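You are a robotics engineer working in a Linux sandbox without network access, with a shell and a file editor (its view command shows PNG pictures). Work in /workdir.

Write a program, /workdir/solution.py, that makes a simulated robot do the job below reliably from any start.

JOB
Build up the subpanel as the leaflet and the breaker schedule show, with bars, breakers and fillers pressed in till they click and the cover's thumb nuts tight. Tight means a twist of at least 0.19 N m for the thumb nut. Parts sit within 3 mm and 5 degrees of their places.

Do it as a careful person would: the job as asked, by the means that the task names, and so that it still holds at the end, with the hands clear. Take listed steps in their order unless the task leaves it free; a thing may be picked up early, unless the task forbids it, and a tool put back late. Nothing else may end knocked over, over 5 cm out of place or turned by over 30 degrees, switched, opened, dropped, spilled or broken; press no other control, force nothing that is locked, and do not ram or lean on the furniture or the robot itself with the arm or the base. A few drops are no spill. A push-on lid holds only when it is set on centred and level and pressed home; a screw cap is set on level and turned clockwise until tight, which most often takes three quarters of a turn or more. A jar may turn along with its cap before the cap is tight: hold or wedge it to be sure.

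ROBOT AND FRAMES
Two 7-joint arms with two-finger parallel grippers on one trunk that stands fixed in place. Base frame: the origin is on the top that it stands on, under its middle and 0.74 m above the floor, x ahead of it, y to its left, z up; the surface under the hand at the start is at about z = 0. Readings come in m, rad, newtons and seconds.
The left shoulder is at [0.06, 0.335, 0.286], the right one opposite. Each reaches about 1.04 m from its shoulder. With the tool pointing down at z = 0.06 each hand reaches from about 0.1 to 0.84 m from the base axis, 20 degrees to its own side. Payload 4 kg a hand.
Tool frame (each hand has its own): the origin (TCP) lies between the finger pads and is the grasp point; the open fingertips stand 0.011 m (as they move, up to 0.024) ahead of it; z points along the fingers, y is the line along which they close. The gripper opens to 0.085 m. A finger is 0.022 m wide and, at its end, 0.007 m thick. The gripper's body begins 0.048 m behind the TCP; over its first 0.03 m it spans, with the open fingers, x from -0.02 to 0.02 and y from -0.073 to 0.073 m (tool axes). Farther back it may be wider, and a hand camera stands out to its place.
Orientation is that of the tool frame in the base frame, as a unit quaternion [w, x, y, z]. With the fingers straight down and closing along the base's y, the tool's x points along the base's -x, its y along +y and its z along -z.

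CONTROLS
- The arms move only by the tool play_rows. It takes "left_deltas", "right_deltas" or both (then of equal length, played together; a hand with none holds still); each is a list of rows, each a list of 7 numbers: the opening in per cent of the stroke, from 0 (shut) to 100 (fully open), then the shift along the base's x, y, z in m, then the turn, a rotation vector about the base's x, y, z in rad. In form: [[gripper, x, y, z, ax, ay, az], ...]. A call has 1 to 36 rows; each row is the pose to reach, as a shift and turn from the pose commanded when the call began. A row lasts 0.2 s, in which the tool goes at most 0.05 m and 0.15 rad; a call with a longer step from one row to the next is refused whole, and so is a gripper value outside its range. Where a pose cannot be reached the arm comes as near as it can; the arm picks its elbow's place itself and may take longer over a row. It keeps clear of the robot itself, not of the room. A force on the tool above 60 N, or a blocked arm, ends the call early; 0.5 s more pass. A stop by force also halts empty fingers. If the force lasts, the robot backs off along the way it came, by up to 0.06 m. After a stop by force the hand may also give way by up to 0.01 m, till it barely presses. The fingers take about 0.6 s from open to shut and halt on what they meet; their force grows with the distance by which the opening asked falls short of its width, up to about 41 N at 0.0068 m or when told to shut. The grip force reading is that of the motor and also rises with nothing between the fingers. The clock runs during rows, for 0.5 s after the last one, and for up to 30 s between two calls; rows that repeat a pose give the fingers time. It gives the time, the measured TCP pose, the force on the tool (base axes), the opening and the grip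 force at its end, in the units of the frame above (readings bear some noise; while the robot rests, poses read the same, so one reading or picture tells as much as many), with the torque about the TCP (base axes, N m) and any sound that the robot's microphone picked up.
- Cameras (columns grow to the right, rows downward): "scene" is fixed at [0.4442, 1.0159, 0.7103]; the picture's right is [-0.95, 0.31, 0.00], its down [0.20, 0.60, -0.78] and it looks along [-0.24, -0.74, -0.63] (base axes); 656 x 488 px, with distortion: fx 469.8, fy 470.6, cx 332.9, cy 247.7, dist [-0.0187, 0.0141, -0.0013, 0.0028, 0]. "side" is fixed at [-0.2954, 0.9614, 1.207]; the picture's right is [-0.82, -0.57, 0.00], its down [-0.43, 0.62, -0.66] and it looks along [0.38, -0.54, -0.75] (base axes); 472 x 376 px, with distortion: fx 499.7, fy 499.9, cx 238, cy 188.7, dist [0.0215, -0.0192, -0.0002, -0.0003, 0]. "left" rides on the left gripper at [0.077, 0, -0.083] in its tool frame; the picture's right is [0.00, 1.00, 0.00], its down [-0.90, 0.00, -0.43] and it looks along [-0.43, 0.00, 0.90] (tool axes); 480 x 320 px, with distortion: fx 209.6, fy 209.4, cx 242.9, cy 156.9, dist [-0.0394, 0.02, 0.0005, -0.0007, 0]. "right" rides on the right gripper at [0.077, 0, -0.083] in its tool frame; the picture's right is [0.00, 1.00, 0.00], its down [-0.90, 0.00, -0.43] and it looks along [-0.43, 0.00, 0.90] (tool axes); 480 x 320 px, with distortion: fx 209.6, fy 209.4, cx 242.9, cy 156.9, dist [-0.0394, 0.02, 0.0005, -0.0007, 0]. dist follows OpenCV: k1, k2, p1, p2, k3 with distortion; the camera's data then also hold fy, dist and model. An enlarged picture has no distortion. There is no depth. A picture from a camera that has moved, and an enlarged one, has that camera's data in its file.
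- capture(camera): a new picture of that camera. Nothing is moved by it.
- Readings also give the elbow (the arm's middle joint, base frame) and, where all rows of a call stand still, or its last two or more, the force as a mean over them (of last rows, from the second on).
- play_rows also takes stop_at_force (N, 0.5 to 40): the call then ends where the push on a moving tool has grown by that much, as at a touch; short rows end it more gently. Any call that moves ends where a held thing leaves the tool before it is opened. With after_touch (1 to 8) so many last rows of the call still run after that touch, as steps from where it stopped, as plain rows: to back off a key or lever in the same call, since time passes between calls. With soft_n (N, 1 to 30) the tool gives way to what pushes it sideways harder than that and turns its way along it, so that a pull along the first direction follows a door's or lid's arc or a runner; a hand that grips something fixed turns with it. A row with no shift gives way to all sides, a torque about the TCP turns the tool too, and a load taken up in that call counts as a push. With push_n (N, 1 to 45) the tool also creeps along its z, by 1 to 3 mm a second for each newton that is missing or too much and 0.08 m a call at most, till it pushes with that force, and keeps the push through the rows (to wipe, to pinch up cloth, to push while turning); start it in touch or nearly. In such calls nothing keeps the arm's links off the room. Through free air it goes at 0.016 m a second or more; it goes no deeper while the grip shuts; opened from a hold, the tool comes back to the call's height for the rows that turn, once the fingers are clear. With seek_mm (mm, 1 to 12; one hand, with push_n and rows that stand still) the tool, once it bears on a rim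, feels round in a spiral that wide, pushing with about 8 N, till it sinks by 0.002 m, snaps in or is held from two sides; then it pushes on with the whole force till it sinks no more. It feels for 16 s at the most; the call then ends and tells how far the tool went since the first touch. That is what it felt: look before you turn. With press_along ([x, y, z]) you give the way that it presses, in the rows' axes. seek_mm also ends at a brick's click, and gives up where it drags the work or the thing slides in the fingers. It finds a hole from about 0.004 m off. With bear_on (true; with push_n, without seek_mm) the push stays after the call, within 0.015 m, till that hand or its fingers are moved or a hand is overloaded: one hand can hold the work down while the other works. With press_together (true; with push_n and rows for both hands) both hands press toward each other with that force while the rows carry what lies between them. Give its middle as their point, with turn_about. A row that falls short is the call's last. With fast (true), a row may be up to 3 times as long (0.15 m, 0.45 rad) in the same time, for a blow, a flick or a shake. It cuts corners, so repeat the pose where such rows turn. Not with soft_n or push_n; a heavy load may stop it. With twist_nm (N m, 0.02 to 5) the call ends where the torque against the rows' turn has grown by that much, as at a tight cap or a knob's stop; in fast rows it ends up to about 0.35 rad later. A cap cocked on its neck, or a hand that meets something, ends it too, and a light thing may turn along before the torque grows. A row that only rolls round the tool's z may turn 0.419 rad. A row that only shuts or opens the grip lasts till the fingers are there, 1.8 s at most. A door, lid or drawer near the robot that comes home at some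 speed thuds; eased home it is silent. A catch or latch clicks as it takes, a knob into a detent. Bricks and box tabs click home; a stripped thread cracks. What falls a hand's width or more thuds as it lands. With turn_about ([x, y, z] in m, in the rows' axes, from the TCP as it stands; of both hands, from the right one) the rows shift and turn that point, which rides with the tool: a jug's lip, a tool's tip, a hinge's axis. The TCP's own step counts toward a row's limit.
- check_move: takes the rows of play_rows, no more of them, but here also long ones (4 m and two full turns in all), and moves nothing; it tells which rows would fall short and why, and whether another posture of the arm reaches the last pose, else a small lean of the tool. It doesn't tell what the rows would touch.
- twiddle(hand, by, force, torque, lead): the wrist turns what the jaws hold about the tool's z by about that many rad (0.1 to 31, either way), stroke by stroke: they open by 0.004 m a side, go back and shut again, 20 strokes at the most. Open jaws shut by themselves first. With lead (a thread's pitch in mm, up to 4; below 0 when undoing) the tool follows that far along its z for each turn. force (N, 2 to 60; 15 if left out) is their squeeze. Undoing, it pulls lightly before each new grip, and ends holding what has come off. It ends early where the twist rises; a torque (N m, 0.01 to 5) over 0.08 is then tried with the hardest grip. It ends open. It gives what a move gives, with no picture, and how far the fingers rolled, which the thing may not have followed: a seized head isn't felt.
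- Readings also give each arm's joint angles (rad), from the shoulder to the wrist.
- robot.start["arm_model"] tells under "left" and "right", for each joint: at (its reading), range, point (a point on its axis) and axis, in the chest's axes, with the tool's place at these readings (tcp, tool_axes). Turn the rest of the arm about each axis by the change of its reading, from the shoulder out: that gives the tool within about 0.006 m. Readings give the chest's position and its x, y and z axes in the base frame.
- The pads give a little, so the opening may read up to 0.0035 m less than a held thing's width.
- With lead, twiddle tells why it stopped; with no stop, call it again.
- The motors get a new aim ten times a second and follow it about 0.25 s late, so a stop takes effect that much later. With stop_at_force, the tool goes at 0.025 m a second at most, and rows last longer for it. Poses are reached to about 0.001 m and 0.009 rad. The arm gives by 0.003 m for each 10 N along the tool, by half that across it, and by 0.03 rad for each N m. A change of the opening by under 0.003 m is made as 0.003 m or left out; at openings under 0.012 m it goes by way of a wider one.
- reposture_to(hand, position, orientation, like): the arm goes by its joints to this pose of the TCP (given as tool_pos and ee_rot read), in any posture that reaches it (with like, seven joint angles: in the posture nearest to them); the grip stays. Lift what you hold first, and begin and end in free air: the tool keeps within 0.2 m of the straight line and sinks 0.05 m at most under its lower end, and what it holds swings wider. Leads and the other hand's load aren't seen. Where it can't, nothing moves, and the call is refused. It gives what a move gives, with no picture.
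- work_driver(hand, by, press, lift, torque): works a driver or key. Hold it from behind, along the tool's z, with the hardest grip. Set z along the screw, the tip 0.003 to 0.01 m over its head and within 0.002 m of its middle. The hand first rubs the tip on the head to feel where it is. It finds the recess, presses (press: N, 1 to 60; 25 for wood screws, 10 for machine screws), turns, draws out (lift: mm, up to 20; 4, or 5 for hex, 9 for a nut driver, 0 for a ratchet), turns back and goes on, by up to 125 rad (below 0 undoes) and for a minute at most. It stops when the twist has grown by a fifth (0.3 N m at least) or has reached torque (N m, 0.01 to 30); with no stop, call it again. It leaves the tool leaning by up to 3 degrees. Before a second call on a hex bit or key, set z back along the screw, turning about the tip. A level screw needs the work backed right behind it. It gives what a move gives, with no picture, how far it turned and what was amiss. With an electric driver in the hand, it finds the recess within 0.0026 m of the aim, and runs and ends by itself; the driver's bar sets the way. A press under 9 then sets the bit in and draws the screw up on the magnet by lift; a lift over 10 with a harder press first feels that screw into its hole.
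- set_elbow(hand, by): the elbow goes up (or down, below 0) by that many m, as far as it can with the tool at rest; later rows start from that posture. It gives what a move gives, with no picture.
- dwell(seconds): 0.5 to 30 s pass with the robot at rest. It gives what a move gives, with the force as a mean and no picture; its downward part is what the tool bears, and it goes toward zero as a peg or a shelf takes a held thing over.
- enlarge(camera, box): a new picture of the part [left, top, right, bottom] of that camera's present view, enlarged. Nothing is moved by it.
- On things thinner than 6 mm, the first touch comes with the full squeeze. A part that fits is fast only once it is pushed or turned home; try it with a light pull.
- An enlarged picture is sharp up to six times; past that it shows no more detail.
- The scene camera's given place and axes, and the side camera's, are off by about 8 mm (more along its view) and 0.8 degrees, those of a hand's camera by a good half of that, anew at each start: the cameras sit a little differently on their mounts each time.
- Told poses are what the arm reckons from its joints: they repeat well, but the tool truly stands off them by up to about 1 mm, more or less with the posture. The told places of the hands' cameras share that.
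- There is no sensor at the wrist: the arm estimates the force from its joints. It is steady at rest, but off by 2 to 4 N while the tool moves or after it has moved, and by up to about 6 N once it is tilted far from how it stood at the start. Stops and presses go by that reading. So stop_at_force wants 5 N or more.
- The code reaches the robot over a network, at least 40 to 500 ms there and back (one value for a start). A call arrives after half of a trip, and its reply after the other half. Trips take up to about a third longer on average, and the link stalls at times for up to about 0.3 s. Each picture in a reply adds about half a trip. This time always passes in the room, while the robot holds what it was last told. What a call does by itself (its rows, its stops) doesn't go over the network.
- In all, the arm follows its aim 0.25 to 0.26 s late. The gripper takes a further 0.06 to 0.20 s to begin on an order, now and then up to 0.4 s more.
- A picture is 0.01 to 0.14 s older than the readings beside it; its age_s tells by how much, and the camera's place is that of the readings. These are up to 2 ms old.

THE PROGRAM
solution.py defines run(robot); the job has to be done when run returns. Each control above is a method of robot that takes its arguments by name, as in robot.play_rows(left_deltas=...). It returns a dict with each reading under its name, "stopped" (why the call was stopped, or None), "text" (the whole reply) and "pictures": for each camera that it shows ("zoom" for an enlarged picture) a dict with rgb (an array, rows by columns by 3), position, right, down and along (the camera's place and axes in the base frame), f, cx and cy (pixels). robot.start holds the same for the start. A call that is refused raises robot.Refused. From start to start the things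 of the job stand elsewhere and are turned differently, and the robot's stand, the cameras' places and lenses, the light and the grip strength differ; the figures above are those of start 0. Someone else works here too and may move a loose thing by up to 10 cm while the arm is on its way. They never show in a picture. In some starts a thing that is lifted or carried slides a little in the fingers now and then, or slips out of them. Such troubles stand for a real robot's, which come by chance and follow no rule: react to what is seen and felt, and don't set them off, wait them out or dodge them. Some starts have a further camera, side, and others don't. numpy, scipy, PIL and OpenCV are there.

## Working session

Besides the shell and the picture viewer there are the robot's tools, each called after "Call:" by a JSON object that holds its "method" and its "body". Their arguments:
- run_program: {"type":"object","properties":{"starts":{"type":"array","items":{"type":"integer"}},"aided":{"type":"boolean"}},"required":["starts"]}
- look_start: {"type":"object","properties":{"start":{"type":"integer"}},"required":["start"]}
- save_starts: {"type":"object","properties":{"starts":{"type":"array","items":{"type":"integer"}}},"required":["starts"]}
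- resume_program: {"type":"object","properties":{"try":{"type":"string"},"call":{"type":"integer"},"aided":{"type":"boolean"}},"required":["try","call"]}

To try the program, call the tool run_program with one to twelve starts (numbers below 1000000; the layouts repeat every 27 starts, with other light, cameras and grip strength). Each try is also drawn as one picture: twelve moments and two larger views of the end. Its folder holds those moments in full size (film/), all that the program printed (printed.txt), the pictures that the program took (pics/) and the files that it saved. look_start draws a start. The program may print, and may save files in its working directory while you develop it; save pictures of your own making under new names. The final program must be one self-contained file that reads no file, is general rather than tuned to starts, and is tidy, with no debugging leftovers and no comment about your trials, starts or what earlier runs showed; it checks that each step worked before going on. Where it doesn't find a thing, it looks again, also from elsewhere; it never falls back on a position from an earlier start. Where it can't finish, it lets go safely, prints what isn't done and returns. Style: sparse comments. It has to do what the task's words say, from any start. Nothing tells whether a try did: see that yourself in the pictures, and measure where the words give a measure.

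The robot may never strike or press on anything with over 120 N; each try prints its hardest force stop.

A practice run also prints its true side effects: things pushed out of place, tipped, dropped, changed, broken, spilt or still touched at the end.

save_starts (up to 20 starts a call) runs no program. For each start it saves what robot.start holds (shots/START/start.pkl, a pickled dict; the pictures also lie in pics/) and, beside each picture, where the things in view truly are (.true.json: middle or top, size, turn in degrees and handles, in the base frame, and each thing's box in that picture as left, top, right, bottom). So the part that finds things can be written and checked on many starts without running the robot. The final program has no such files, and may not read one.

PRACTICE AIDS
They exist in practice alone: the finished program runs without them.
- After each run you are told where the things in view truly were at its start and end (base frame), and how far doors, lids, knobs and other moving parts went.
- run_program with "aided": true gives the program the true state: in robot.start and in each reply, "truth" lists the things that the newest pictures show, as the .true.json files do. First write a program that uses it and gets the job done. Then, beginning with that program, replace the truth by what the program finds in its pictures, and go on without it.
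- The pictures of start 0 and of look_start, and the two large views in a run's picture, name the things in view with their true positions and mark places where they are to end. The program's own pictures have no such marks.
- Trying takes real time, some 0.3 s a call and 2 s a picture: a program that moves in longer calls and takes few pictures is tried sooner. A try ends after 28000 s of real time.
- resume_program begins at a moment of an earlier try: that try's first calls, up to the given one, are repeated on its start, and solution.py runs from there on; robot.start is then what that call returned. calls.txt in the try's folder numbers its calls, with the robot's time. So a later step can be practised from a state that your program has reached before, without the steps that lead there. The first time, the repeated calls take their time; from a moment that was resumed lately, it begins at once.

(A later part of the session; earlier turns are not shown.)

```bash
cd /workdir && cat parts/16_find.py parts/20_arm.py parts/25_calib.py
```

```text
# ---------------------------------------------------------------- finding things

CELL = 0.002
ON_TABLE = (0.02, 0.02, 0.0004, 0.003, 0.003, 0.5)
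SURE, LIKELY = 1.35, 0.9
# Brightness of the body, warmth and greenness of the toggle.
BREAKERS = {'single': {'10 A breaker': (0.6, 0.8, 0.35), '15 A breaker': (0.15, -1.15, -0.1),
                       '20 A breaker': (-0.8, -0.37, -0.05)},
            'double': {'30 A breaker': (0.15, -0.38, -0.05), '60 A breaker': (-0.75, 0.75, -0.47)}}
KINDS = {'cable entry': 'entry', 'neutral bar': 'bar', 'ground bar': 'bar', 'cover': 'cover', 'filler': 'filler',
         'thumb nut': 'nut', **{name: kind for kind in BREAKERS for name in BREAKERS[kind]}}


class Grid:
    """Square cells on the table; rows run along x and columns along y."""

    def __init__(self, low, high):
        self.low = np.array(low[:2], float)
        self.shape = tuple(int(n) for n in np.round((np.array(high[:2]) - self.low) / CELL) + 1)

    def cells(self, points):
        return tuple(np.clip(np.round((points[..., :2] - self.low) / CELL).astype(int), 0,
                             np.array(self.shape) - 1).T)

    def point(self, row, column):
        return np.r_[self.low + CELL * np.array([row, column]), 0]

    def paint(self, image, solids, value):
        for solid in solids:
            outline = cv2.convexHull(np.round(16 * (solid[:, 1::-1] - self.low[::-1]) / CELL).astype(np.int32))
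            cv2.fillConvexPoly(image, outline, float(value), shift=4)
        return image

    def solid_up_to(self, views, height):
        """Where no view sees wood through a pillar of that height."""
        solid = np.ones(self.shape, np.float32)
        for view, z in itertools.product(views, np.linspace(0, height, int(height / 0.012) + 2)):
            solid = np.minimum(solid, view.on_plane(view.foreground, self, z, 1))
        return solid


TABLE = Grid((-0.14, -1.2), (0.8, 0.8))
Rest = namedtuple('Rest', 'kind up height')
USUAL_RESTS = [Rest('cover', Z, 0.003), Rest('double', X, 0.05), Rest('double', Z, 0.045),
               Rest('single', X, 0.0248), Rest('single', Z, 0.045), Rest('bar', X, 0.011), Rest('bar', Z, 0.016),
               Rest('entry', Z, 0.0337), Rest('filler', Z, 0.0083), Rest('nut', Z, 0.015)]
ODD_RESTS = [Rest('entry', Y, 0.0132), Rest('entry', X, 0.038), Rest('double', Y, 0.076), Rest('single', Y, 0.076)]


def resting(kind, up, place=(0, 0), yaw=0.0):
    """The pose of a part on the table with its own direction up pointing upward and its middle over place."""
    R = turn(yaw * Z) @ frame(unit(Y - up * up[1]) if abs(up[1]) < 0.9 else Z, up).T
    shape = SHAPES[kind]
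    return pose(R, np.r_[np.asarray(place)[:2] - (R @ shape.centre)[:2], -(shape.corners @ R[2]).min()])


def stencil(solids, height, rim):
    """Offsets in cells of points on the solids that reach height, and of points in a rim around them all."""
    half = int(np.abs(np.vstack(solids)[:, :2]).max() / CELL) + rim + 2
    grid = Grid((-half * CELL,) * 2, (half * CELL,) * 2)
    whole, top = (grid.paint(np.zeros(grid.shape, np.uint8), [s for s in solids if s[:, 2].max() > level], 1)
                  for level in (-1, height - 2 * MM))
    zones = cv2.erode(top, disc(1)), cv2.dilate(whole, disc(rim)) - whole
    return [np.random.default_rng(0).permutation(np.argwhere(zone))[:200] - half for zone in zones]


def best_matches(inside, outside, stencils, where, least):
    """(score, row, column, stencil number) wherever a stencil covers inside well with its rim off outside."""
    everywhere, width = np.flatnonzero(where & (np.indices(where.shape).sum(0) % 2 == 0)), where.shape[1]
    hits = []
    for k, zones in enumerate(stencils):
        cells, (inner, rim) = everywhere, (zone @ (width, 1) for zone in zones)
        for count, doubt in ((8, 0.25), (32, 0.12), (200, 0)):
            scores = (inside.take(inner[:count, None] + cells, mode='clip').mean(0)
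                      - outside.take(rim[:count, None] + cells, mode='clip').mean(0))
            cells, scores = cells[scores > least - doubt], scores[scores > least - doubt]
        hits.append(np.c_[scores, cells // width, cells % width, np.full(len(cells), k)])
    hits = np.vstack(hits)
    matches = []
    while len(hits) and len(matches) < 200:
        best = hits[hits[:, 0].argmax()]
        matches.append((best[0], *best[1:].astype(int)))
        apart = np.abs(hits - best)
        hits = hits[(apart[:, 1:3].max(1) > 7) | (np.minimum(apart[:, 3], len(stencils) - apart[:, 3]) > 3)]
    return matches


def find_box(views):
    """The box is known by its twelve copper strips."""
    copper = np.max([view.on_plane(ramp(view.warmth - view.arm.wood[1], 0.1, 0.3).astype(np.float32),
                                   TABLE, 0.015, 0) for view in views], 0)
    strips = [block((x - 5, x + 5), (y - 16, y + 16), [0]) * MM for x, y in STRIPS]
    yaws = np.arange(-180, 0, 5) * DEG
    stencils = [stencil([strip @ turn(yaw * Z).T for strip in strips], 0, 14) for yaw in yaws]
    fits = []
    for _, row, column, k in best_matches(copper, copper, stencils, cv2.blur(copper, (70, 70)) > 0.08, 0.25)[:3]:
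        for yaw in (yaws[k], yaws[k] + np.pi):
            T = pose(turn(yaw * Z), TABLE.point(row, column))
            nearest = min(views, key=lambda view: np.linalg.norm(view.project(T[:3, 3]) - view.size / 2))
            fits.append(search_fit(BOX, T, nearest, (0.02, 0.02, 0.005, 0.01, 0.01, 0.1), 0.02))
    return max(fits, key=lambda found: found.support, default=None)


def candidates(views, rest, grid, blank):
    """(score, kind, pose) wherever the outline of a part in this rest matches the foreground."""
    kind, up, height = rest
    shape = SHAPES[kind]
    full = 1 if kind == 'nut' else 180 if abs(up[2]) == 1 else 360
    yaws = np.arange(0, full, 4 if kind == 'cover' else 10) * DEG
    stencils = [stencil([apply(resting(kind, up, yaw=yaw), solid) for solid in shape.solids], height, 4)
                for yaw in yaws]
    top = np.nan_to_num(np.fmin.reduce([view.on_plane(view.foreground, grid, height, np.nan) for view in views]))
    solid = grid.solid_up_to(views, height)
    around = cv2.blur(solid, (2 * int(1.3 * shape.radius / CELL) + 5,) * 2)
    where = (cv2.dilate(top, disc(1)) > 0.7) & (around < 0.75) & (blank == 0)
    return [(score, kind, resting(kind, up, grid.point(row, column), yaws[k] + flip))
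            for score, row, column, k in best_matches(top, 0.7 * solid + 0.3 * top, stencils, where, 0.5)
            for flip in (0, np.pi)[:1 + (kind == 'cover')]]


def confirm(kind, T, views, others, name=None):
    """The part as fitted from T; a real one in plain sight scores over SURE."""
    shape = SHAPES[kind]
    near = [view for view in views if view.shows(apply(T, shape.corners)).mean() > 0.5]
    blockers = [(other, place) for other, place in others
                if np.linalg.norm(place[:3, 3] - T[:3, 3]) < other.radius + shape.radius + 0.03]
    T, support, _ = fit(shape, T, near, ON_TABLE, 0.005, blockers=blockers)
    score = outline_match(shape, T, near, blockers) + support
    if name is None and score > LIKELY:
        name = name_of(kind, T, near)
    return Part(kind, name, T, score if name else 0)


def name_of(kind, T, views):
    """What the part is by its colours, or None where they rule it out."""
    shape = SHAPES[kind]
    if kind in BREAKERS:
        wide = PITCH / 2 * (kind == 'double')
        body = tone(views, shape, T, ((-12.4 - wide, 12.4 + wide), (-38, 38), (6, 45)))
        toggle = tone(views, shape, T, ((-4.5 - wide, 4.5 + wide), (-3.9, 3.9), (60, 70.7)))
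        colours = np.r_[body[0], toggle[1:]]
        return min(BREAKERS[kind], key=lambda name: np.nansum(((colours - BREAKERS[kind][name]) * (0.6, 1, 2)) ** 2))
    if kind == 'bar':
        brightness, _, greenness = tone(views, shape, T, ((-7, 7), (-50, 50), (1.5, 16)))
        return 'ground bar' if greenness > 0.12 else 'neutral bar' if brightness > -0.5 else None
    if kind == 'nut':
        _, warmth, greenness = tone(views, shape, T, ((-12, 12), (-12, 12), (5, 15)))
        return 'thumb nut' if warmth > 0.15 and greenness > 0.07 else None
    return {'entry': 'cable entry', 'filler': 'filler', 'cover': 'cover'}[kind]


class Part:
    def __init__(self, kind, name, T, score):
        self.kind, self.name, self.pose, self.score, self.shape = kind, name, T, score, SHAPES[kind]
        self.doubts = 0

    @property
    def centre(self):
        return apply(self.pose, self.shape.centre)


def find_parts(views, rests, grid, taken, wanted, credible):
    """The parts that the views show clear of the taken (shape, pose) pairs.

    wanted counts them by name; credible tells whether to believe in one that is not sure.
    """
    blank = grid.paint(np.zeros(grid.shape, np.float32), [apply(T, shape.corners) for shape, T in taken], 1)
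    wanted, taken, found, doubtful = Counter(wanted), list(taken), [], []

    def is_open(kind, T):
        return (any(count > 0 and KINDS[name] == kind for name, count in wanted.items())
                and not blank[grid.cells(apply(T, SHAPES[kind].centre))])

    def accept(part):
        if wanted[part.name] > 0 and is_open(part.kind, part.pose):
            wanted[part.name] -= 1
            found.append(part)
            taken.append((part.shape, part.pose))
            grid.paint(blank, [apply(part.pose, part.shape.corners)], 1)

    kinds = {KINDS[name] for name in +wanted}
    options = [entry for rest in rests if rest.kind in kinds for entry in candidates(views, rest, grid, blank)]
    for _, kind, T in sorted(options, key=lambda entry: -entry[0]):
        if is_open(kind, T):
            part = confirm(kind, T, views, taken)
            if part.score > SURE:
                accept(part)
            elif part.score > LIKELY and credible(part):
                doubtful.append(part)
    for part in sorted(doubtful, key=lambda part: -part.score):
        accept(part)
    return found
# ---------------------------------------------------------------- arms

STROKE = 0.085
CAMERA_MOUNT = pose(frame(np.array([-0.9027, 0, -0.4303]), np.array([-0.4303, 0, 0.9027])),
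                    (0.0769, 0, -0.0828))
WIDE = (90, 0, 390, 200)
AIM = CAMERA_MOUNT[:3, :3] @ unit(np.array([0, -0.27, 1]))
JOINT_LOW = np.array([-2.1, -0.9, -1, 0.4, -3, -0.9, -2.9])
JOINT_HIGH = np.array([2.1, 1.6, 1, 2.55, 3, 1.98, 2.9])


def tool_axes(yaw, tilt=0.0, toward=0.0):
    """Fingers down with the camera on the side yaw, then leant by tilt with the wrist toward that heading."""
    return turn(tilt * heading(toward + np.pi / 2)) @ frame(heading(yaw - np.pi / 2), -Z)


def viewpoint(target, R, distance):
    return pose(R, target - R @ (CAMERA_MOUNT[:3, 3] + distance * AIM))


class Arm:
    """One arm with its gripper and camera. It is planned for with the elbow straight up."""

    def __init__(self, robot, name, readings):
        self.robot, self.name, self.readings = robot, name, readings
        model = robot.start['arm_model'][name]
        chest = pose(np.array(robot.start['chest axes']).T, robot.start['chest position'])
        joints = apply(chest, np.array(model['point']))
        tcp = apply(chest, np.array(model['tcp']))
        self.shoulder = np.r_[joints[0, :2], joints[1, 2]]
        self.lengths = np.linalg.norm(np.diff([joints[1], joints[3], joints[5], tcp], axis=0), axis=1)
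        self.side = np.sign(self.shoulder[1])
        sense = np.sign(model['axis'][0][2])
        self.senses = np.array([sense, 1, -sense, 1, -sense, 1, -sense])
        lens = robot.start['pictures'][name]
        self.focal, self.middle = lens['f'], np.array([lens['cx'], lens['cy']])
        self.camera_error, self.wood, self.box = np.eye(4), None, None
        self.grip, self.parked, self.load, self.heard = STROKE, False, None, ''

    def read(self, name):
        return np.array(self.readings[f'{self.name}_{name}'], float)

    @property
    def tool(self):
        w, x, y, z = self.read('ee_rot')
        return pose(Rotation.from_quat([x, y, z, w]).as_matrix(), self.read('tool_pos'))

    @property
    def opening(self):
        return float(self.read('grip_width'))

    @property
    def joints(self):
        return self.read('joint angles') * self.senses

    def bend(self, p, z):
        """The first six joints for a TCP at p pointing along z, and the tool's axes with the wrist untwisted."""
        upper, fore, hand = self.lengths
        dx, dy, dz = p - hand * z - self.shoulder
        cosine = (dx * dx + dy * dy + dz * dz - upper ** 2 - fore ** 2) / (2 * upper * fore)
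        elbow = np.arccos(min(1, max(-1, cosine)))
        swing = np.arctan2(dy, dx)
        lift = (np.arctan2(np.hypot(dx, dy), dz)
                - np.arctan2(fore * np.sin(elbow), upper + fore * np.cos(elbow)))
        forearm = turn(swing * Z) @ turn((lift + elbow) * Y)
        u = z @ forearm
        roll, pitch = np.arctan2(u[1], u[0]), np.arccos(min(1, max(-1, u[2])))
        if abs(roll) > 1.9:
            roll, pitch = wrap(roll + np.pi), -pitch
        link = forearm @ turn(roll * Z) @ turn(pitch * Y) @ turn((np.pi - roll) * Z)
        return np.array([swing, lift, 0, elbow, roll, pitch]), link

    def posture(self, T):
        angles, link = self.bend(T[:3, 3], T[:3, 2])
        x = T[:3, 0] @ link
        return np.r_[angles, wrap(np.arctan2(x[1], x[0]) - angles[4])]

    def slack(self, T):
        """The least distance of a joint from its working range's end; below 0 is out of reach."""
        angles = self.posture(T)
        return min((angles - JOINT_LOW).min(), ((JOINT_HIGH - angles) * (1, 1, 1, 3, 1, 1, 1)).min())

    def arc(self, stops):
        """Poses through the stops that swing about the shoulder and keep the last joint in range."""
        wrists = np.array([T[:3, 3] - self.lengths[2] * T[:3, 2] - self.shoulder for T in stops])
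        swings, radii = np.arctan2(wrists[:, 1], wrists[:, 0]), np.hypot(wrists[:, 0], wrists[:, 1])
        nodes = np.c_[swings, radii, [T[2, 3] for T in stops], [T[:3, 2] for T in stops]]
        ahead = max(wrists[:, 0].max(), 0.3)
        first, last = (self.posture(T)[[4, 6]].sum() for T in (stops[0], stops[-1]))
        twist = self.joints[[4, 6]].sum()
        first = twist + wrap(first - twist)
        lengths = np.linalg.norm(np.diff(nodes, axis=0) * (0.5, 1, 1, 0.4, 0.4, 0.4), axis=1) + 1e-4
        marks = np.r_[0, np.cumsum(lengths)] / lengths.sum()
        path = []
        for t in np.linspace(0, 1, int(max(lengths.sum() / 0.025, abs(last - first) / 0.2)) + 2)[1:]:
            swing, radius, height, *z = (np.interp(t, marks, column) for column in nodes.T)
            z = unit(np.array(z))
            p = self.shoulder + min(radius, ahead / max(np.cos(swing), 0.01)) * heading(swing) + self.lengths[2] * z
            p[2] = height
            path.append(pose(self.bend(p, z)[1] @ turn((first + t * (last - first)) * Z), p))
        return path

    def call(self, control, **options):
        reply = getattr(self.robot, control)(**options)
        self.readings.update((key, value) for key, value in reply.items() if key.startswith(('left_', 'right_')))
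        self.heard += str(reply.get('heard') or '')
        return reply

    def rows(self, poses):
        tool, last, rows = self.tool, np.zeros(3), []
        for T in poses:
            step = step_between(tool, T)
            if np.linalg.norm(step[3:] - last) > np.pi:
                step[3:] -= 2 * np.pi * unit(step[3:])
            last = step[3:]
            rows.append([100 * self.grip / STROKE, *map(float, step)])
        return rows

    def spaced(self, path, pace):
        """The way from the present pose through path, cut into steps that fit a row."""
        limits = np.array([pace, min(0.14, pace * 4)])
        nodes = [self.tool] + list(path)
        steps = [step_between(A, B) for A, B in zip(nodes, nodes[1:])]
        costs = [max(1e-6, (np.linalg.norm(step.reshape(2, 3), axis=1) / limits).max()) for step in steps]
        marks = np.r_[0, np.cumsum(costs)]
        poses = []
        for mark in np.linspace(0, marks[-1], int(marks[-1]) + 2)[1:]:
            k = min(np.searchsorted(marks, mark) - 1, len(steps) - 1)
            poses.append(nudged(nodes[k], steps[k] * (mark - marks[k]) / costs[k], nodes[k][:3, 3]))
        return poses

    def can_follow(self, path):
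        poses = self.spaced(path, 0.045)
        poses = poses[::-1][::len(poses) // 36 + 1][::-1]
        try:
            reply = self.robot.check_move(**{f'{self.name}_deltas': self.rows(poses)})
        except self.robot.Refused:
            return False
        return 'fall short' not in reply['text']

    def follow(self, path, pace=0.04, rest=0, **options):
        """Plays the path, and gives the last reply; a stop ends it early."""
        self.parked = False
        poses = self.spaced(path, pace)
        poses += poses[-1:] * rest
        for first in range(0, len(poses), 36):
            reply = self.call('play_rows', **{f'{self.name}_deltas': self.rows(poses[first:first + 36])}, **options)
            if reply['stopped']:
                break
        return reply

    def set_grip(self, opening):
        self.grip = min(STROKE, max(0.0, opening))
        return self.call('play_rows', **{f'{self.name}_deltas': [[100 * self.grip / STROKE] + [0.0] * 6] * 2})

    def is_at(self, T, within=0.004):
        step = step_between(self.tool, T)
        return np.linalg.norm(step[:3]) < within and np.linalg.norm(step[3:]) < 8 * within

    def is_twisted(self):
        return (np.abs(wrap(self.joints - self.posture(self.tool))) > (1, 1, 1, 1, 2.2, 1.2, 4)).any()

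    def reposture(self, T):
        x, y, z, w = Rotation.from_matrix(T[:3, :3]).as_quat()
        try:
            self.call('reposture_to', hand=self.name, position=T[:3, 3].tolist(), orientation=[w, x, y, z],
                      like=(self.posture(T) * self.senses).tolist())
        except self.robot.Refused:
            pass

    def picture(self, box=WIDE):
        zoom = self.robot.enlarge(camera=self.name, box=[int(round(v)) for v in box])['pictures']['zoom']
        return View(zoom, self)

    def close_up(self, shape, T, margin):
        local = apply(inverse(self.tool @ CAMERA_MOUNT @ self.camera_error) @ T, shape.corners)
        uv = self.middle + self.focal * local[:, :2] / np.maximum(local[:, 2:], 0.02)
        uv = np.clip(uv, 0, (480, 320))
        size = np.ptp(uv, axis=0) + 2 * margin * self.focal / max(0.05, local[:, 2].mean())
        half = np.clip(max(size[0], 1.5 * size[1]), 96, 480) * np.array([1 / 2, 1 / 3])
        middle = np.clip((uv.min(0) + uv.max(0)) / 2, half, (480, 320) - half)
        return self.picture(np.r_[middle - half, middle + half])


def is_aloft(T):
    """Whether the open hand is clear of all that can stand on the table, unseen."""
    points = apply(T, hand_shape(85).corners)
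    x, y, z = points.T
    by_robot = np.hypot(x[:, None] - (0, 0.06, 0.06), y[:, None] - (0, 0.335, -0.335)).min()
    return z.min() > 0.14 and (x < np.where(z > 0.3, 0.58, 0.52)).all() and by_robot > 0.11


def calibration_poses(arm, box):
    target = apply(box, BOX.centre)
    leans = [(0, 0)] + list(itertools.product(np.array([18, 32, 46]) * DEG, np.arange(0, 360, 30) * DEG))
    options = [viewpoint(target, tool_axes(yaw * DEG, *lean), distance)
               for lean in leans for yaw in range(0, 360, 30) for distance in (0.31, 0.4)]
    options = [T for T in options if arm.slack(T) > 0.2 and is_aloft(T)]
    chosen = options[:1]
    while options and len(chosen) < 6:
        chosen.append(max(options, key=lambda T: min(
            3 * np.linalg.norm(T[:3, 2] - C[:3, 2]) + np.linalg.norm(T[:3, 0] - C[:3, 0]) for C in chosen)))
    return sorted(chosen, key=lambda T: arm.posture(T)[6])


def calibrate(arm, views, box):
    """Sets the error of the arm's camera mount from views of the box, and gives the box's pose."""
    spread = (0.01, 0.01, 0.01, 0.02, 0.02, 0.02)
    for reach in (0.022, 0.006):
        sightings = []
        for view in views:
            found = search_fit(BOX, box, view, spread, reach)
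            if found.support > 0.5:
                noise = np.linalg.inv(found.information) + np.diag(np.repeat([0.4 * MM, 0.07 * DEG], 3) ** 2)
                sightings.append((view.told, inverse(view.camera) @ found.pose,
                                  np.linalg.cholesky(np.linalg.inv(noise)).T))

        def unpack(x, box=box):
            return pose(turn(x[3:6]), x[:3]), nudged(box, x[6:], box[:3, 3])

        def misfit(x):
            error, place = unpack(x)
            terms = [weight @ step_between(place, told @ error @ seen) for told, seen, weight in sightings]
            return np.concatenate(terms + [x[:6] / np.repeat([0.01, 0.02], 3), x[6:] / spread,
                                           place[:2, 2] / 0.002])

        arm.camera_error, box = unpack(least_squares(misfit, np.zeros(12), x_scale=0.001, loss='soft_l1').x)
    return box
```

```bash
cd /workdir && cat parts/30_table.py parts/40_plan.py parts/45_steps.py
```

```text
# ---------------------------------------------------------------- the table

class Table:
    """What stands on the table: the box with what is built into it, loose parts and other things."""

    def __init__(self, arms):
        self.box, self.built, self.parts, self.phantoms, self.field = None, BOX, [], [], None
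        self.strange, self.clutter = np.ones(TABLE.shape, bool), np.zeros(TABLE.shape, np.float32)
        self.posts = [(arm.shoulder, 0.056, 0.36) for arm in arms] + [((0, 0), 0.056, 2)]

    def things(self, without=()):
        loose = [(part.shape, part.pose) for part in self.parts if part not in without]
        return [(self.built, self.box)] * (self.box is not None) + loose

    def is_credible(self, part):
        return all(np.linalg.norm(part.centre - phantom.centre) > 0.02 for phantom in self.phantoms)

    def map_clutter(self, views, near=True):
        """Heights for whatever is neither wood nor a known thing; cards at the back rise toward the wall."""
        bare, odd = np.zeros((2, 2, *TABLE.shape), np.uint8)
        seen = np.zeros(TABLE.shape, bool)
        for view in views:
            mask = (view.foreground > 0.5).astype(np.float32)
            known = view.silhouette(self.things(), 5)
            mask[known & (mask > 0)] = 0.5
            for level, height in enumerate((0.01, 0.025)):
                values = view.on_plane(mask, TABLE, height, np.nan)
                bare[level] += values < 0.25
                odd[level] += values > 0.75
                seen |= np.isfinite(values)
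        own = TABLE.paint(np.zeros(TABLE.shape), [apply(T, shape.corners) for shape, T in self.things()], 1)
        strange = ((odd > ~self.strange) & (bare == 0)).any(0)
        self.strange = np.where(seen & near, strange, self.strange) & (cv2.dilate(own, disc(5)) == 0)
        clutter = cv2.morphologyEx(self.strange.astype(np.uint8), cv2.MORPH_OPEN, disc(1))
        clutter = cv2.morphologyEx(clutter, cv2.MORPH_CLOSE, disc(9))
        clutter = cv2.morphologyEx(clutter, cv2.MORPH_OPEN, disc(4))
        x = TABLE.low[0] + CELL * np.arange(TABLE.shape[0])[:, None]
        front = np.maximum.accumulate(np.where(clutter, -1, x), 0)
        heights = np.where(front > 0.45, np.clip(1.9 * (x - front), 0.01, 0.28), 0.04) * clutter
        wall = np.maximum(maximum_filter1d(front[-1], 250), 0.66)
        self.clutter = np.where(x > wall, 2, heights).astype(np.float32)

    def heights(self, without=(), box=True):
        solids = [apply(T, solid) for shape, T in self.things(without)[not box:] for solid in shape.solids]
        for place, radius, height in self.posts:
            solids.append(drum(radius, 0, height, *place[:2], sides=16))
        lifted = np.zeros_like(self.clutter)
        for solid in sorted(solids, key=lambda solid: solid[:, 2].max()):
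            TABLE.paint(lifted, [solid], solid[:, 2].max() + 3 * MM)
        return cv2.dilate(np.maximum(self.clutter, lifted), disc(2))

    def admits(self, shape, T):
        """Whether the shape at T keeps clear of the box and of what is in it."""
        local = inverse(self.box) @ T
        points = apply(local, shape.points)
        near = apply(inverse(local), self.built.points[self.built.points[:, 2] > 0.03])
        near = near[np.abs(near[:, :2]).max(1) < 0.06]
        return not (self.built.contains(points[points[:, 2] < 0.09]).any() or shape.contains(near).any())

    def spots(self, heights):
        """Places among the job's things, each with the radius of bare wood around it."""
        room = CELL * cv2.distanceTransform((heights == 0).astype(np.uint8), cv2.DIST_L2, 5)
        field = cv2.dilate(TABLE.paint(np.zeros(TABLE.shape, np.uint8), [self.field], 1), disc(10))
        cells = 12 * np.argwhere(((room > 0.015) & (field > 0))[::12, ::12])
        return np.array([np.r_[TABLE.point(*cell)[:2], room[tuple(cell)]] for cell in cells]).reshape(-1, 3)


def clearance(heights, shape, T):
    points = apply(T, shape.points)
    return (points[:, 2] - heights[TABLE.cells(points)]).min()
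# ---------------------------------------------------------------- planning

SLACK, HOVER = 0.1, 0.1
# How much wider than a part the fingers stand to take it and to let it go.
PLAY, RELEASE = 0.009, 0.006
# The tool's pose in the part's frame; a hand that comes askew turns the part by skew as it shuts.
Grasp = namedtuple('Grasp', 'tool width play skew', defaults=(PLAY, np.eye(4)))
Move = namedtuple('Move', 'arm grasp goal')
PAD = block(np.arange(-10, 11, 2.5), [0], np.arange(-29, 0, 2.5)) * MM
AROUND = [heading(angle * DEG) for angle in range(0, 180, 30)]

# Closing axis, width and middle (mm) of the ways to hold a part for moving it.
ON_BREAKER = [(Y, 76, (0, 0, 28)), (Y, 40, (0, 0, 59)), (Z, 45, (0, 34, 22.5)), (Z, 45, (0, -34, 22.5)),
              (Z, 60, (0, 18, 30)), (Z, 60, (0, -18, 30))]
PINCHES = {'single': ON_BREAKER + [(X, 24.8, (0, 0, 30))],
           'double': ON_BREAKER + [(X, 50.2, (0, 0, 30))],
           'bar': [(Z, 24, (0, y, 12)) for y in (0, -24, 24)] + [(X, 14, (0, 0, 9))],
           'entry': [(Y, 13.2, (0, 0, 19)), (X, 38, (0, 0, 19))],
           'filler': [(Y, 30, (0, 0, 19)), (X, 8, (0, 0, 19)), (Y, 47.6, (0, 0, 7))],
           'nut': [(closing, 25.6, (0, 0, 9)) for closing in AROUND],
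           'cover': []}

# Closing axes, width, fingertip places (mm) and leans (degrees) of the ways to hold a part for seating it.
SEAT_HOLDS = {'single': ([Y], 40, [(0, 0, 45.5)], (0, 12, 24, 36)),
              'double': ([Y], 40, [(0, 0, 45.5)], (0, 12, 24, 36)),
              'bar': ([X], 8, [(0, 24, 16.4), (0, -24, 16.4)], (0, 10, 20)),
              'entry': ([Y], 13.2, [(0, 0, 14)], (0, 12, 24)),
              'filler': ([Y], 30, [(0, 0, 8.8)], (0, 12, 24, 36)),
              'cover': ([X, Y], 24, [(0, 0, 7)], (0, 12, 24)),
              'nut': (AROUND, 25.6, [(0, 0, 5)], (0, 18))}
# The same for pressing on its top with the fingers shut.
PRESSES = {'bar': ([Y], 0, [(0, 0, 24)], (0, 12, 24)), 'filler': ([X, Y], 0, [(0, 0, 22.7)], (0, 12, 24, 36))}


def grasp_at(closing, approach, tip, width):
    return Grasp(pose(frame(closing, approach), tip - tip_reach(width) * approach), width)


def grasps_from_above(closings, width, tips, leans):
    for closing, tip, lean, s in itertools.product(closings, tips, {*leans, *(-lean for lean in leans)}, (1, -1)):
        lift = 11 * np.sin(abs(lean) * DEG) + min(2, abs(lean) / 9)
        yield grasp_at(s * closing, turn(lean * DEG * closing) @ -Z, (tip + lift * Z) * MM, width * MM)


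def loose_grasps(kind, T, bold):
    """Holds of a part as it lies, with the fingers leaning; bold ones also come off centre or askew."""
    up = T[2, :3]
    shifts = list(itertools.product((0, 0.007, -0.007), (0, 0.007))) if bold else [(0, 0)]
    twists = np.array([(0, 0), (22, 0), (-22, 0), (0, 16), (0, -16)][:1 + 4 * bold]) * DEG
    leans = np.array([0, 20, -20, 35, -35, 45, -45, 55, -55][:5 if bold else 9]) * DEG
    for closing, width, middle in PINCHES[kind]:
        if abs(closing @ up) < (0.7 if bold else 0.35):
            down = unit(closing * (closing @ up) - up)
            across = np.cross(closing, down)
            for (aside, lift), twist, lean, s in itertools.product(shifts, twists, leans, (1, -1)):
                approach = turn(lean * closing) @ down
                tip = np.array(middle) * MM + aside * across + 0.006 * approach
                play = 0.02 if twist.any() else PLAY
                skew = turn(twist @ (down, across))
                tilt = abs(skew @ closing @ up) * (width * MM + play + 0.014) / 2
                tip += up * (lift + max(0, 0.003 + tilt + 0.011 * abs(np.sin(lean)) - apply(T, tip)[2]))
                yield grasp_at(s * closing, approach, tip, width * MM)._replace(play=play,
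                                                                                skew=pose(skew, tip - skew @ tip))


def hand_on(width, play):
    return hand_shape(round(min(STROKE, width + play) / MM))


def is_sound(shape, grasp, up):
    """Whether the open hand comes down over the part untouched, and both pads then bear on it."""
    pads = [PAD + (0, s * (grasp.width / 2 - MM), tip_reach(grasp.width)) for s in (-1, 1)]
    if min(shape.contains(apply(grasp.tool, pad)).sum() for pad in pads) < 7:
        return False
    hand, tool = hand_on(grasp.width, grasp.play), grasp.skew @ grasp.tool
    return not (shape.hides(apply(tool, hand.points[hand.points[:, 2] > -0.06]), 10 * up, MM).any()
                or hand.hides(apply(inverse(tool), shape.points), -10 * up @ tool[:3, :3], MM).any())


def side_up(kind, toward):
    """Of the directions that can point up as the part rests, the one nearest to toward."""
    ups = [s * rest.up for rest in USUAL_RESTS + ODD_RESTS if rest.kind == kind for s in (1, -1)]
    return max(ups, key=lambda up: up @ toward)


def best_of(options):
    """The option that begins with the greatest ease."""
    return max(options, key=lambda option: option[0], default=None)


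def ranked(options):
    return sorted((option for option in options if option[0] > 0), key=lambda option: -option[0])


class Planner:
    """Finds the next move that brings a part toward its seat, as if the parts in without were gone."""

    def __init__(self, cell, part, seat=np.eye(4), without=()):
        self.table, self.arms, self.barred = cell.table, cell.arms, cell.barred
        self.kind, self.seat, self.meetings = part.kind, cell.table.box @ seat, {}
        self.heights, self.around = (self.table.heights([part, *without], box) for box in (True, False))

    @cached_property
    def seatings(self):
        return self.ways_in(SEAT_HOLDS[self.kind])

    def ways_in(self, holds):
        """The handiest Moves that end with the part in its seat; a hand leans only where it has to."""
        angles = {'cover': [0], 'nut': range(0, 360, 30)}.get(self.kind, [0, 180])
        goals = [self.seat @ pose(turn(angle * DEG * Z)) for angle in angles]
        ways = []
        for arm, grasp in itertools.product(self.arms, grasps_from_above(*holds)):
            for ease, goal in ranked((self.ease(arm, goal, grasp, self.around), goal) for goal in goals):
                if self.table.admits(hand_on(grasp.width, RELEASE), goal @ grasp.tool):
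                    straightness = grasp.tool[2, 2] ** (40 if self.kind == 'nut' else 6)
                    ways.append((min(ease, 0.5) * straightness, Move(arm, grasp, goal)))
                    break
        return [way for way in ways if way[0] > 0.7 * best_of(ways)[0]]

    def ease(self, arm, T, grasp, heights=None):
        """Above 0 where the arm can come down to this hold of the part at T; the more the better."""
        tool, heights = T @ grasp.tool, self.heights if heights is None else heights
        slack = arm.slack(tool) if tool[2, 2] < -0.55 else 0
        if slack > SLACK:
            slack = min(slack, arm.slack(shifted(tool, HOVER * Z)) + 0.05)
        if slack <= SLACK or clearance(heights, hand_on(grasp.width, grasp.play), tool) < MM:
            return 0
        if any(arm is other and np.abs(step_between(tool, pose) * (5, 5, 5, 1, 1, 1)).max() < 0.15
               for other, pose in self.barred):
            return 0
        return min(slack, 0.45) + 0.2 * (clearance(heights, hand_on(grasp.width, 0.024), tool) > 0)

    def direct(self, T):
        """The best way from T straight into the seat, with its ease."""
        options = ranked((self.ease(move.arm, T, move.grasp), ease, move) for ease, move in self.seatings
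                         if T[2, 2] > 0.97)
        best = max(options, key=lambda option: option[0] + 4 * option[1], default=None)
        return best and best[::2]

    def holds(self, T, bold=False):
        """The sound holds of the part at T, the handiest and nearest to its middle first."""
        shape, options = SHAPES[self.kind], []
        for arm, grasp in itertools.product(self.arms, loose_grasps(self.kind, T, bold)):
            ease = self.ease(arm, T @ grasp.skew, grasp)
            lever = np.linalg.norm(apply(inverse(grasp.tool), shape.centre)[0])
            options.append((ease * (1 - 6 * lever) * (0.6 if grasp.play > PLAY else 1), arm, grasp))
        return (option for option in ranked(options) if is_sound(shape, option[2], T[2, :3]))

    @cached_property
    def spots(self):
        return self.table.spots(self.heights)

    def landings(self, arm, grasp, up, near):
        """Poses on the table with up upward at which the arm can let go of the part, the handiest first."""
        if -grasp.tool[:3, 2] @ up < 0.55:
            return
        flat = apply(resting(self.kind, up), SHAPES[self.kind].corners)
        spots = self.spots[self.spots[:, 2] > np.hypot(flat[:, 0], flat[:, 1]).max() + 0.002]
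        reach = np.linalg.norm(spots[:, :2] - arm.shoulder[:2], axis=1)
        costs = (0.3 * np.linalg.norm(spots[:, :2] - near[:2], axis=1) + np.maximum(np.abs(reach - 0.42), 0.1)
                 - 2 * np.minimum(spots[:, 2], 0.07))
        chosen = []
        for spot in spots[np.argsort(costs)]:
            if len(chosen) < 30 and all(np.linalg.norm(spot[:2] - other) > 0.05 for other in chosen):
                chosen.append(spot[:2])
                poses = [resting(self.kind, up, spot, yaw * DEG) for yaw in range(0, 360, 30)]
                yield from ranked((self.ease(arm, T, grasp), T) for T in poses)

    def set_upright(self, arm, grasp, near, tries=90):
        """Where to stand the held part so that it can go into its seat from there."""
        options = []
        for ease, T in itertools.islice(self.landings(arm, grasp, Z, near), tries):
            onward = self.direct(T)
            if onward:
                options.append((min(ease, onward[0]), T))
                if options[-1][0] > 0.5:
                    break
        return best_of(options)

    def by_table(self, T, tries=8):
        options = []
        for ease, arm, grasp in itertools.islice((hold for hold in self.holds(T) if hold[2].tool[2, 2] < -0.55), tries):
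            landing = self.set_upright(arm, grasp, self.table.box[:3, 3], 12 * tries)
            if landing:
                options.append((min(ease, landing[0]) + 0.3 * min(-grasp.tool[2, 2], -(T @ grasp.tool)[2, 2]),
                                Move(arm, grasp, landing[1])))
                if options[-1][0] > 0.7:
                    break
        return best_of(options)

    def meeting(self, arm, grasp):
        """Where a bar held on its side is passed to the other hand: (ease, its pose, the other's hold)."""
        key = arm, (grasp.tool.round(3) + 0).tobytes()
        if key not in self.meetings:
            other, end = self.arms[arm is self.arms[0]], np.sign(grasp.tool[1, 3])
            theirs = next(hold for hold in grasps_from_above(*SEAT_HOLDS['bar'][:3], [0])
                          if hold.tool[1, 3] * end < 0 > hold.tool[1, 0] * end)
            options = []
            for x, y, yaw in itertools.product((0.24, 0.3, 0.36), np.linspace(-0.15, 0.15, 7), range(0, 360, 15)):
                T = shifted(resting('bar', unit(Z - np.sign(grasp.tool[0, 2]) * X), (x, y), yaw * DEG), 0.13 * Z)
                if (T @ grasp.tool)[1, 2] * arm.side < -0.45:
                    slack = min(arm.slack(T @ grasp.tool), other.slack(T @ theirs.tool))
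                    over_box = (np.abs(apply(inverse(self.table.box), T[:3, 3])[:2]) < (0.17, 0.15)).all()
                    options.append((min(slack, 0.45) - 0.1 * over_box - 0.1 * abs(y), T, theirs))
            self.meetings[key] = best_of(options)
        return self.meetings[key]

    def by_hand(self, T):
        """A bar is taken by one end, with the camera and any lean toward that end, and passed on."""
        options = []
        for ease, arm, grasp in self.holds(T) if self.kind == 'bar' else []:
            camera, _, approach, place = grasp.tool[1]
            if abs(grasp.tool[0, 2]) > 0.8 and camera * place > 0.01 and approach * place < 1e-4:
                meeting = self.meeting(arm, grasp)[0]
                if meeting > SLACK:
                    options.append((min(ease, meeting + 0.2) - 0.2 * abs(approach), Move(arm, grasp, None)))
        return best_of(options)

    def after_pass(self, arm, grasp):
        for _, move in self.seatings:
            if move.arm is arm and np.allclose(move.grasp.tool, grasp.tool):
                return 'seat', move
        landing = self.set_upright(arm, grasp, self.table.box[:3, 3])
        if landing is None:
            raise Trouble('there is no room to stand the bar')
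        return 'set down', Move(arm, grasp, landing[1])

    def onward(self, T, tries=8):
        for action, way in (('seat', self.direct), ('pass', self.by_hand),
                            ('set down', lambda T: self.by_table(T, tries))):
            option = way(T)
            if option:
                return action, option[1]

    def set_aside(self, T, suits):
        """A Move that lays the part elsewhere, on the side it nearly lies on, at a pose that suits."""
        for bold in (False, True):
            for _, arm, grasp in itertools.islice(self.holds(T, bold), 8):
                up = side_up(self.kind, T[2, :3] - grasp.tool[:3, 2])
                for ease, goal in itertools.islice(self.landings(arm, grasp, up, self.table.box[:3, 3]), 0, 150, 3):
                    if ease > 0.3 and suits(goal):
                        return 'set down', Move(arm, grasp, goal)

    def next_move(self, T):
        """What to do with the part at T, and the Move; None where there is no way."""
        if self.seatings:
            return self.onward(T) or self.set_aside(T, lambda goal: self.onward(goal, 2))
def slot(number):
    return (number - 2.5) * PITCH


# The leaflet's steps with the schedule: each part and its place (mm) in the box. The box's x runs
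# along the rows from the left, its y toward the notches at the back.
STEPS = [('cable entry', (-NOTCH, 103.45, 27)), ('cable entry', (NOTCH, 103.45, 27)),
         ('neutral bar', (-HOLDER, 0, 3)), ('ground bar', (HOLDER, 0, 3)),
         ('60 A breaker', (slot(0.5), ROW, 15)), ('15 A breaker', (slot(2), ROW, 15)),
         ('20 A breaker', (slot(3), ROW, 15)), ('10 A breaker', (slot(4), ROW, 15)),
         ('20 A breaker', (slot(1), -ROW, 15)), ('30 A breaker', (slot(2.5), -ROW, 15)),
         ('15 A breaker', (slot(4), -ROW, 15)), ('20 A breaker', (slot(5), -ROW, 15)),
         ('cover', (0, 0, RIM)),
         ('filler', (slot(5), ROW, 57.5)), ('filler', (slot(0), -ROW, 57.5)),
         ('thumb nut', (-STUD, 0, 64)), ('thumb nut', (STUD, 0, 64))]
```

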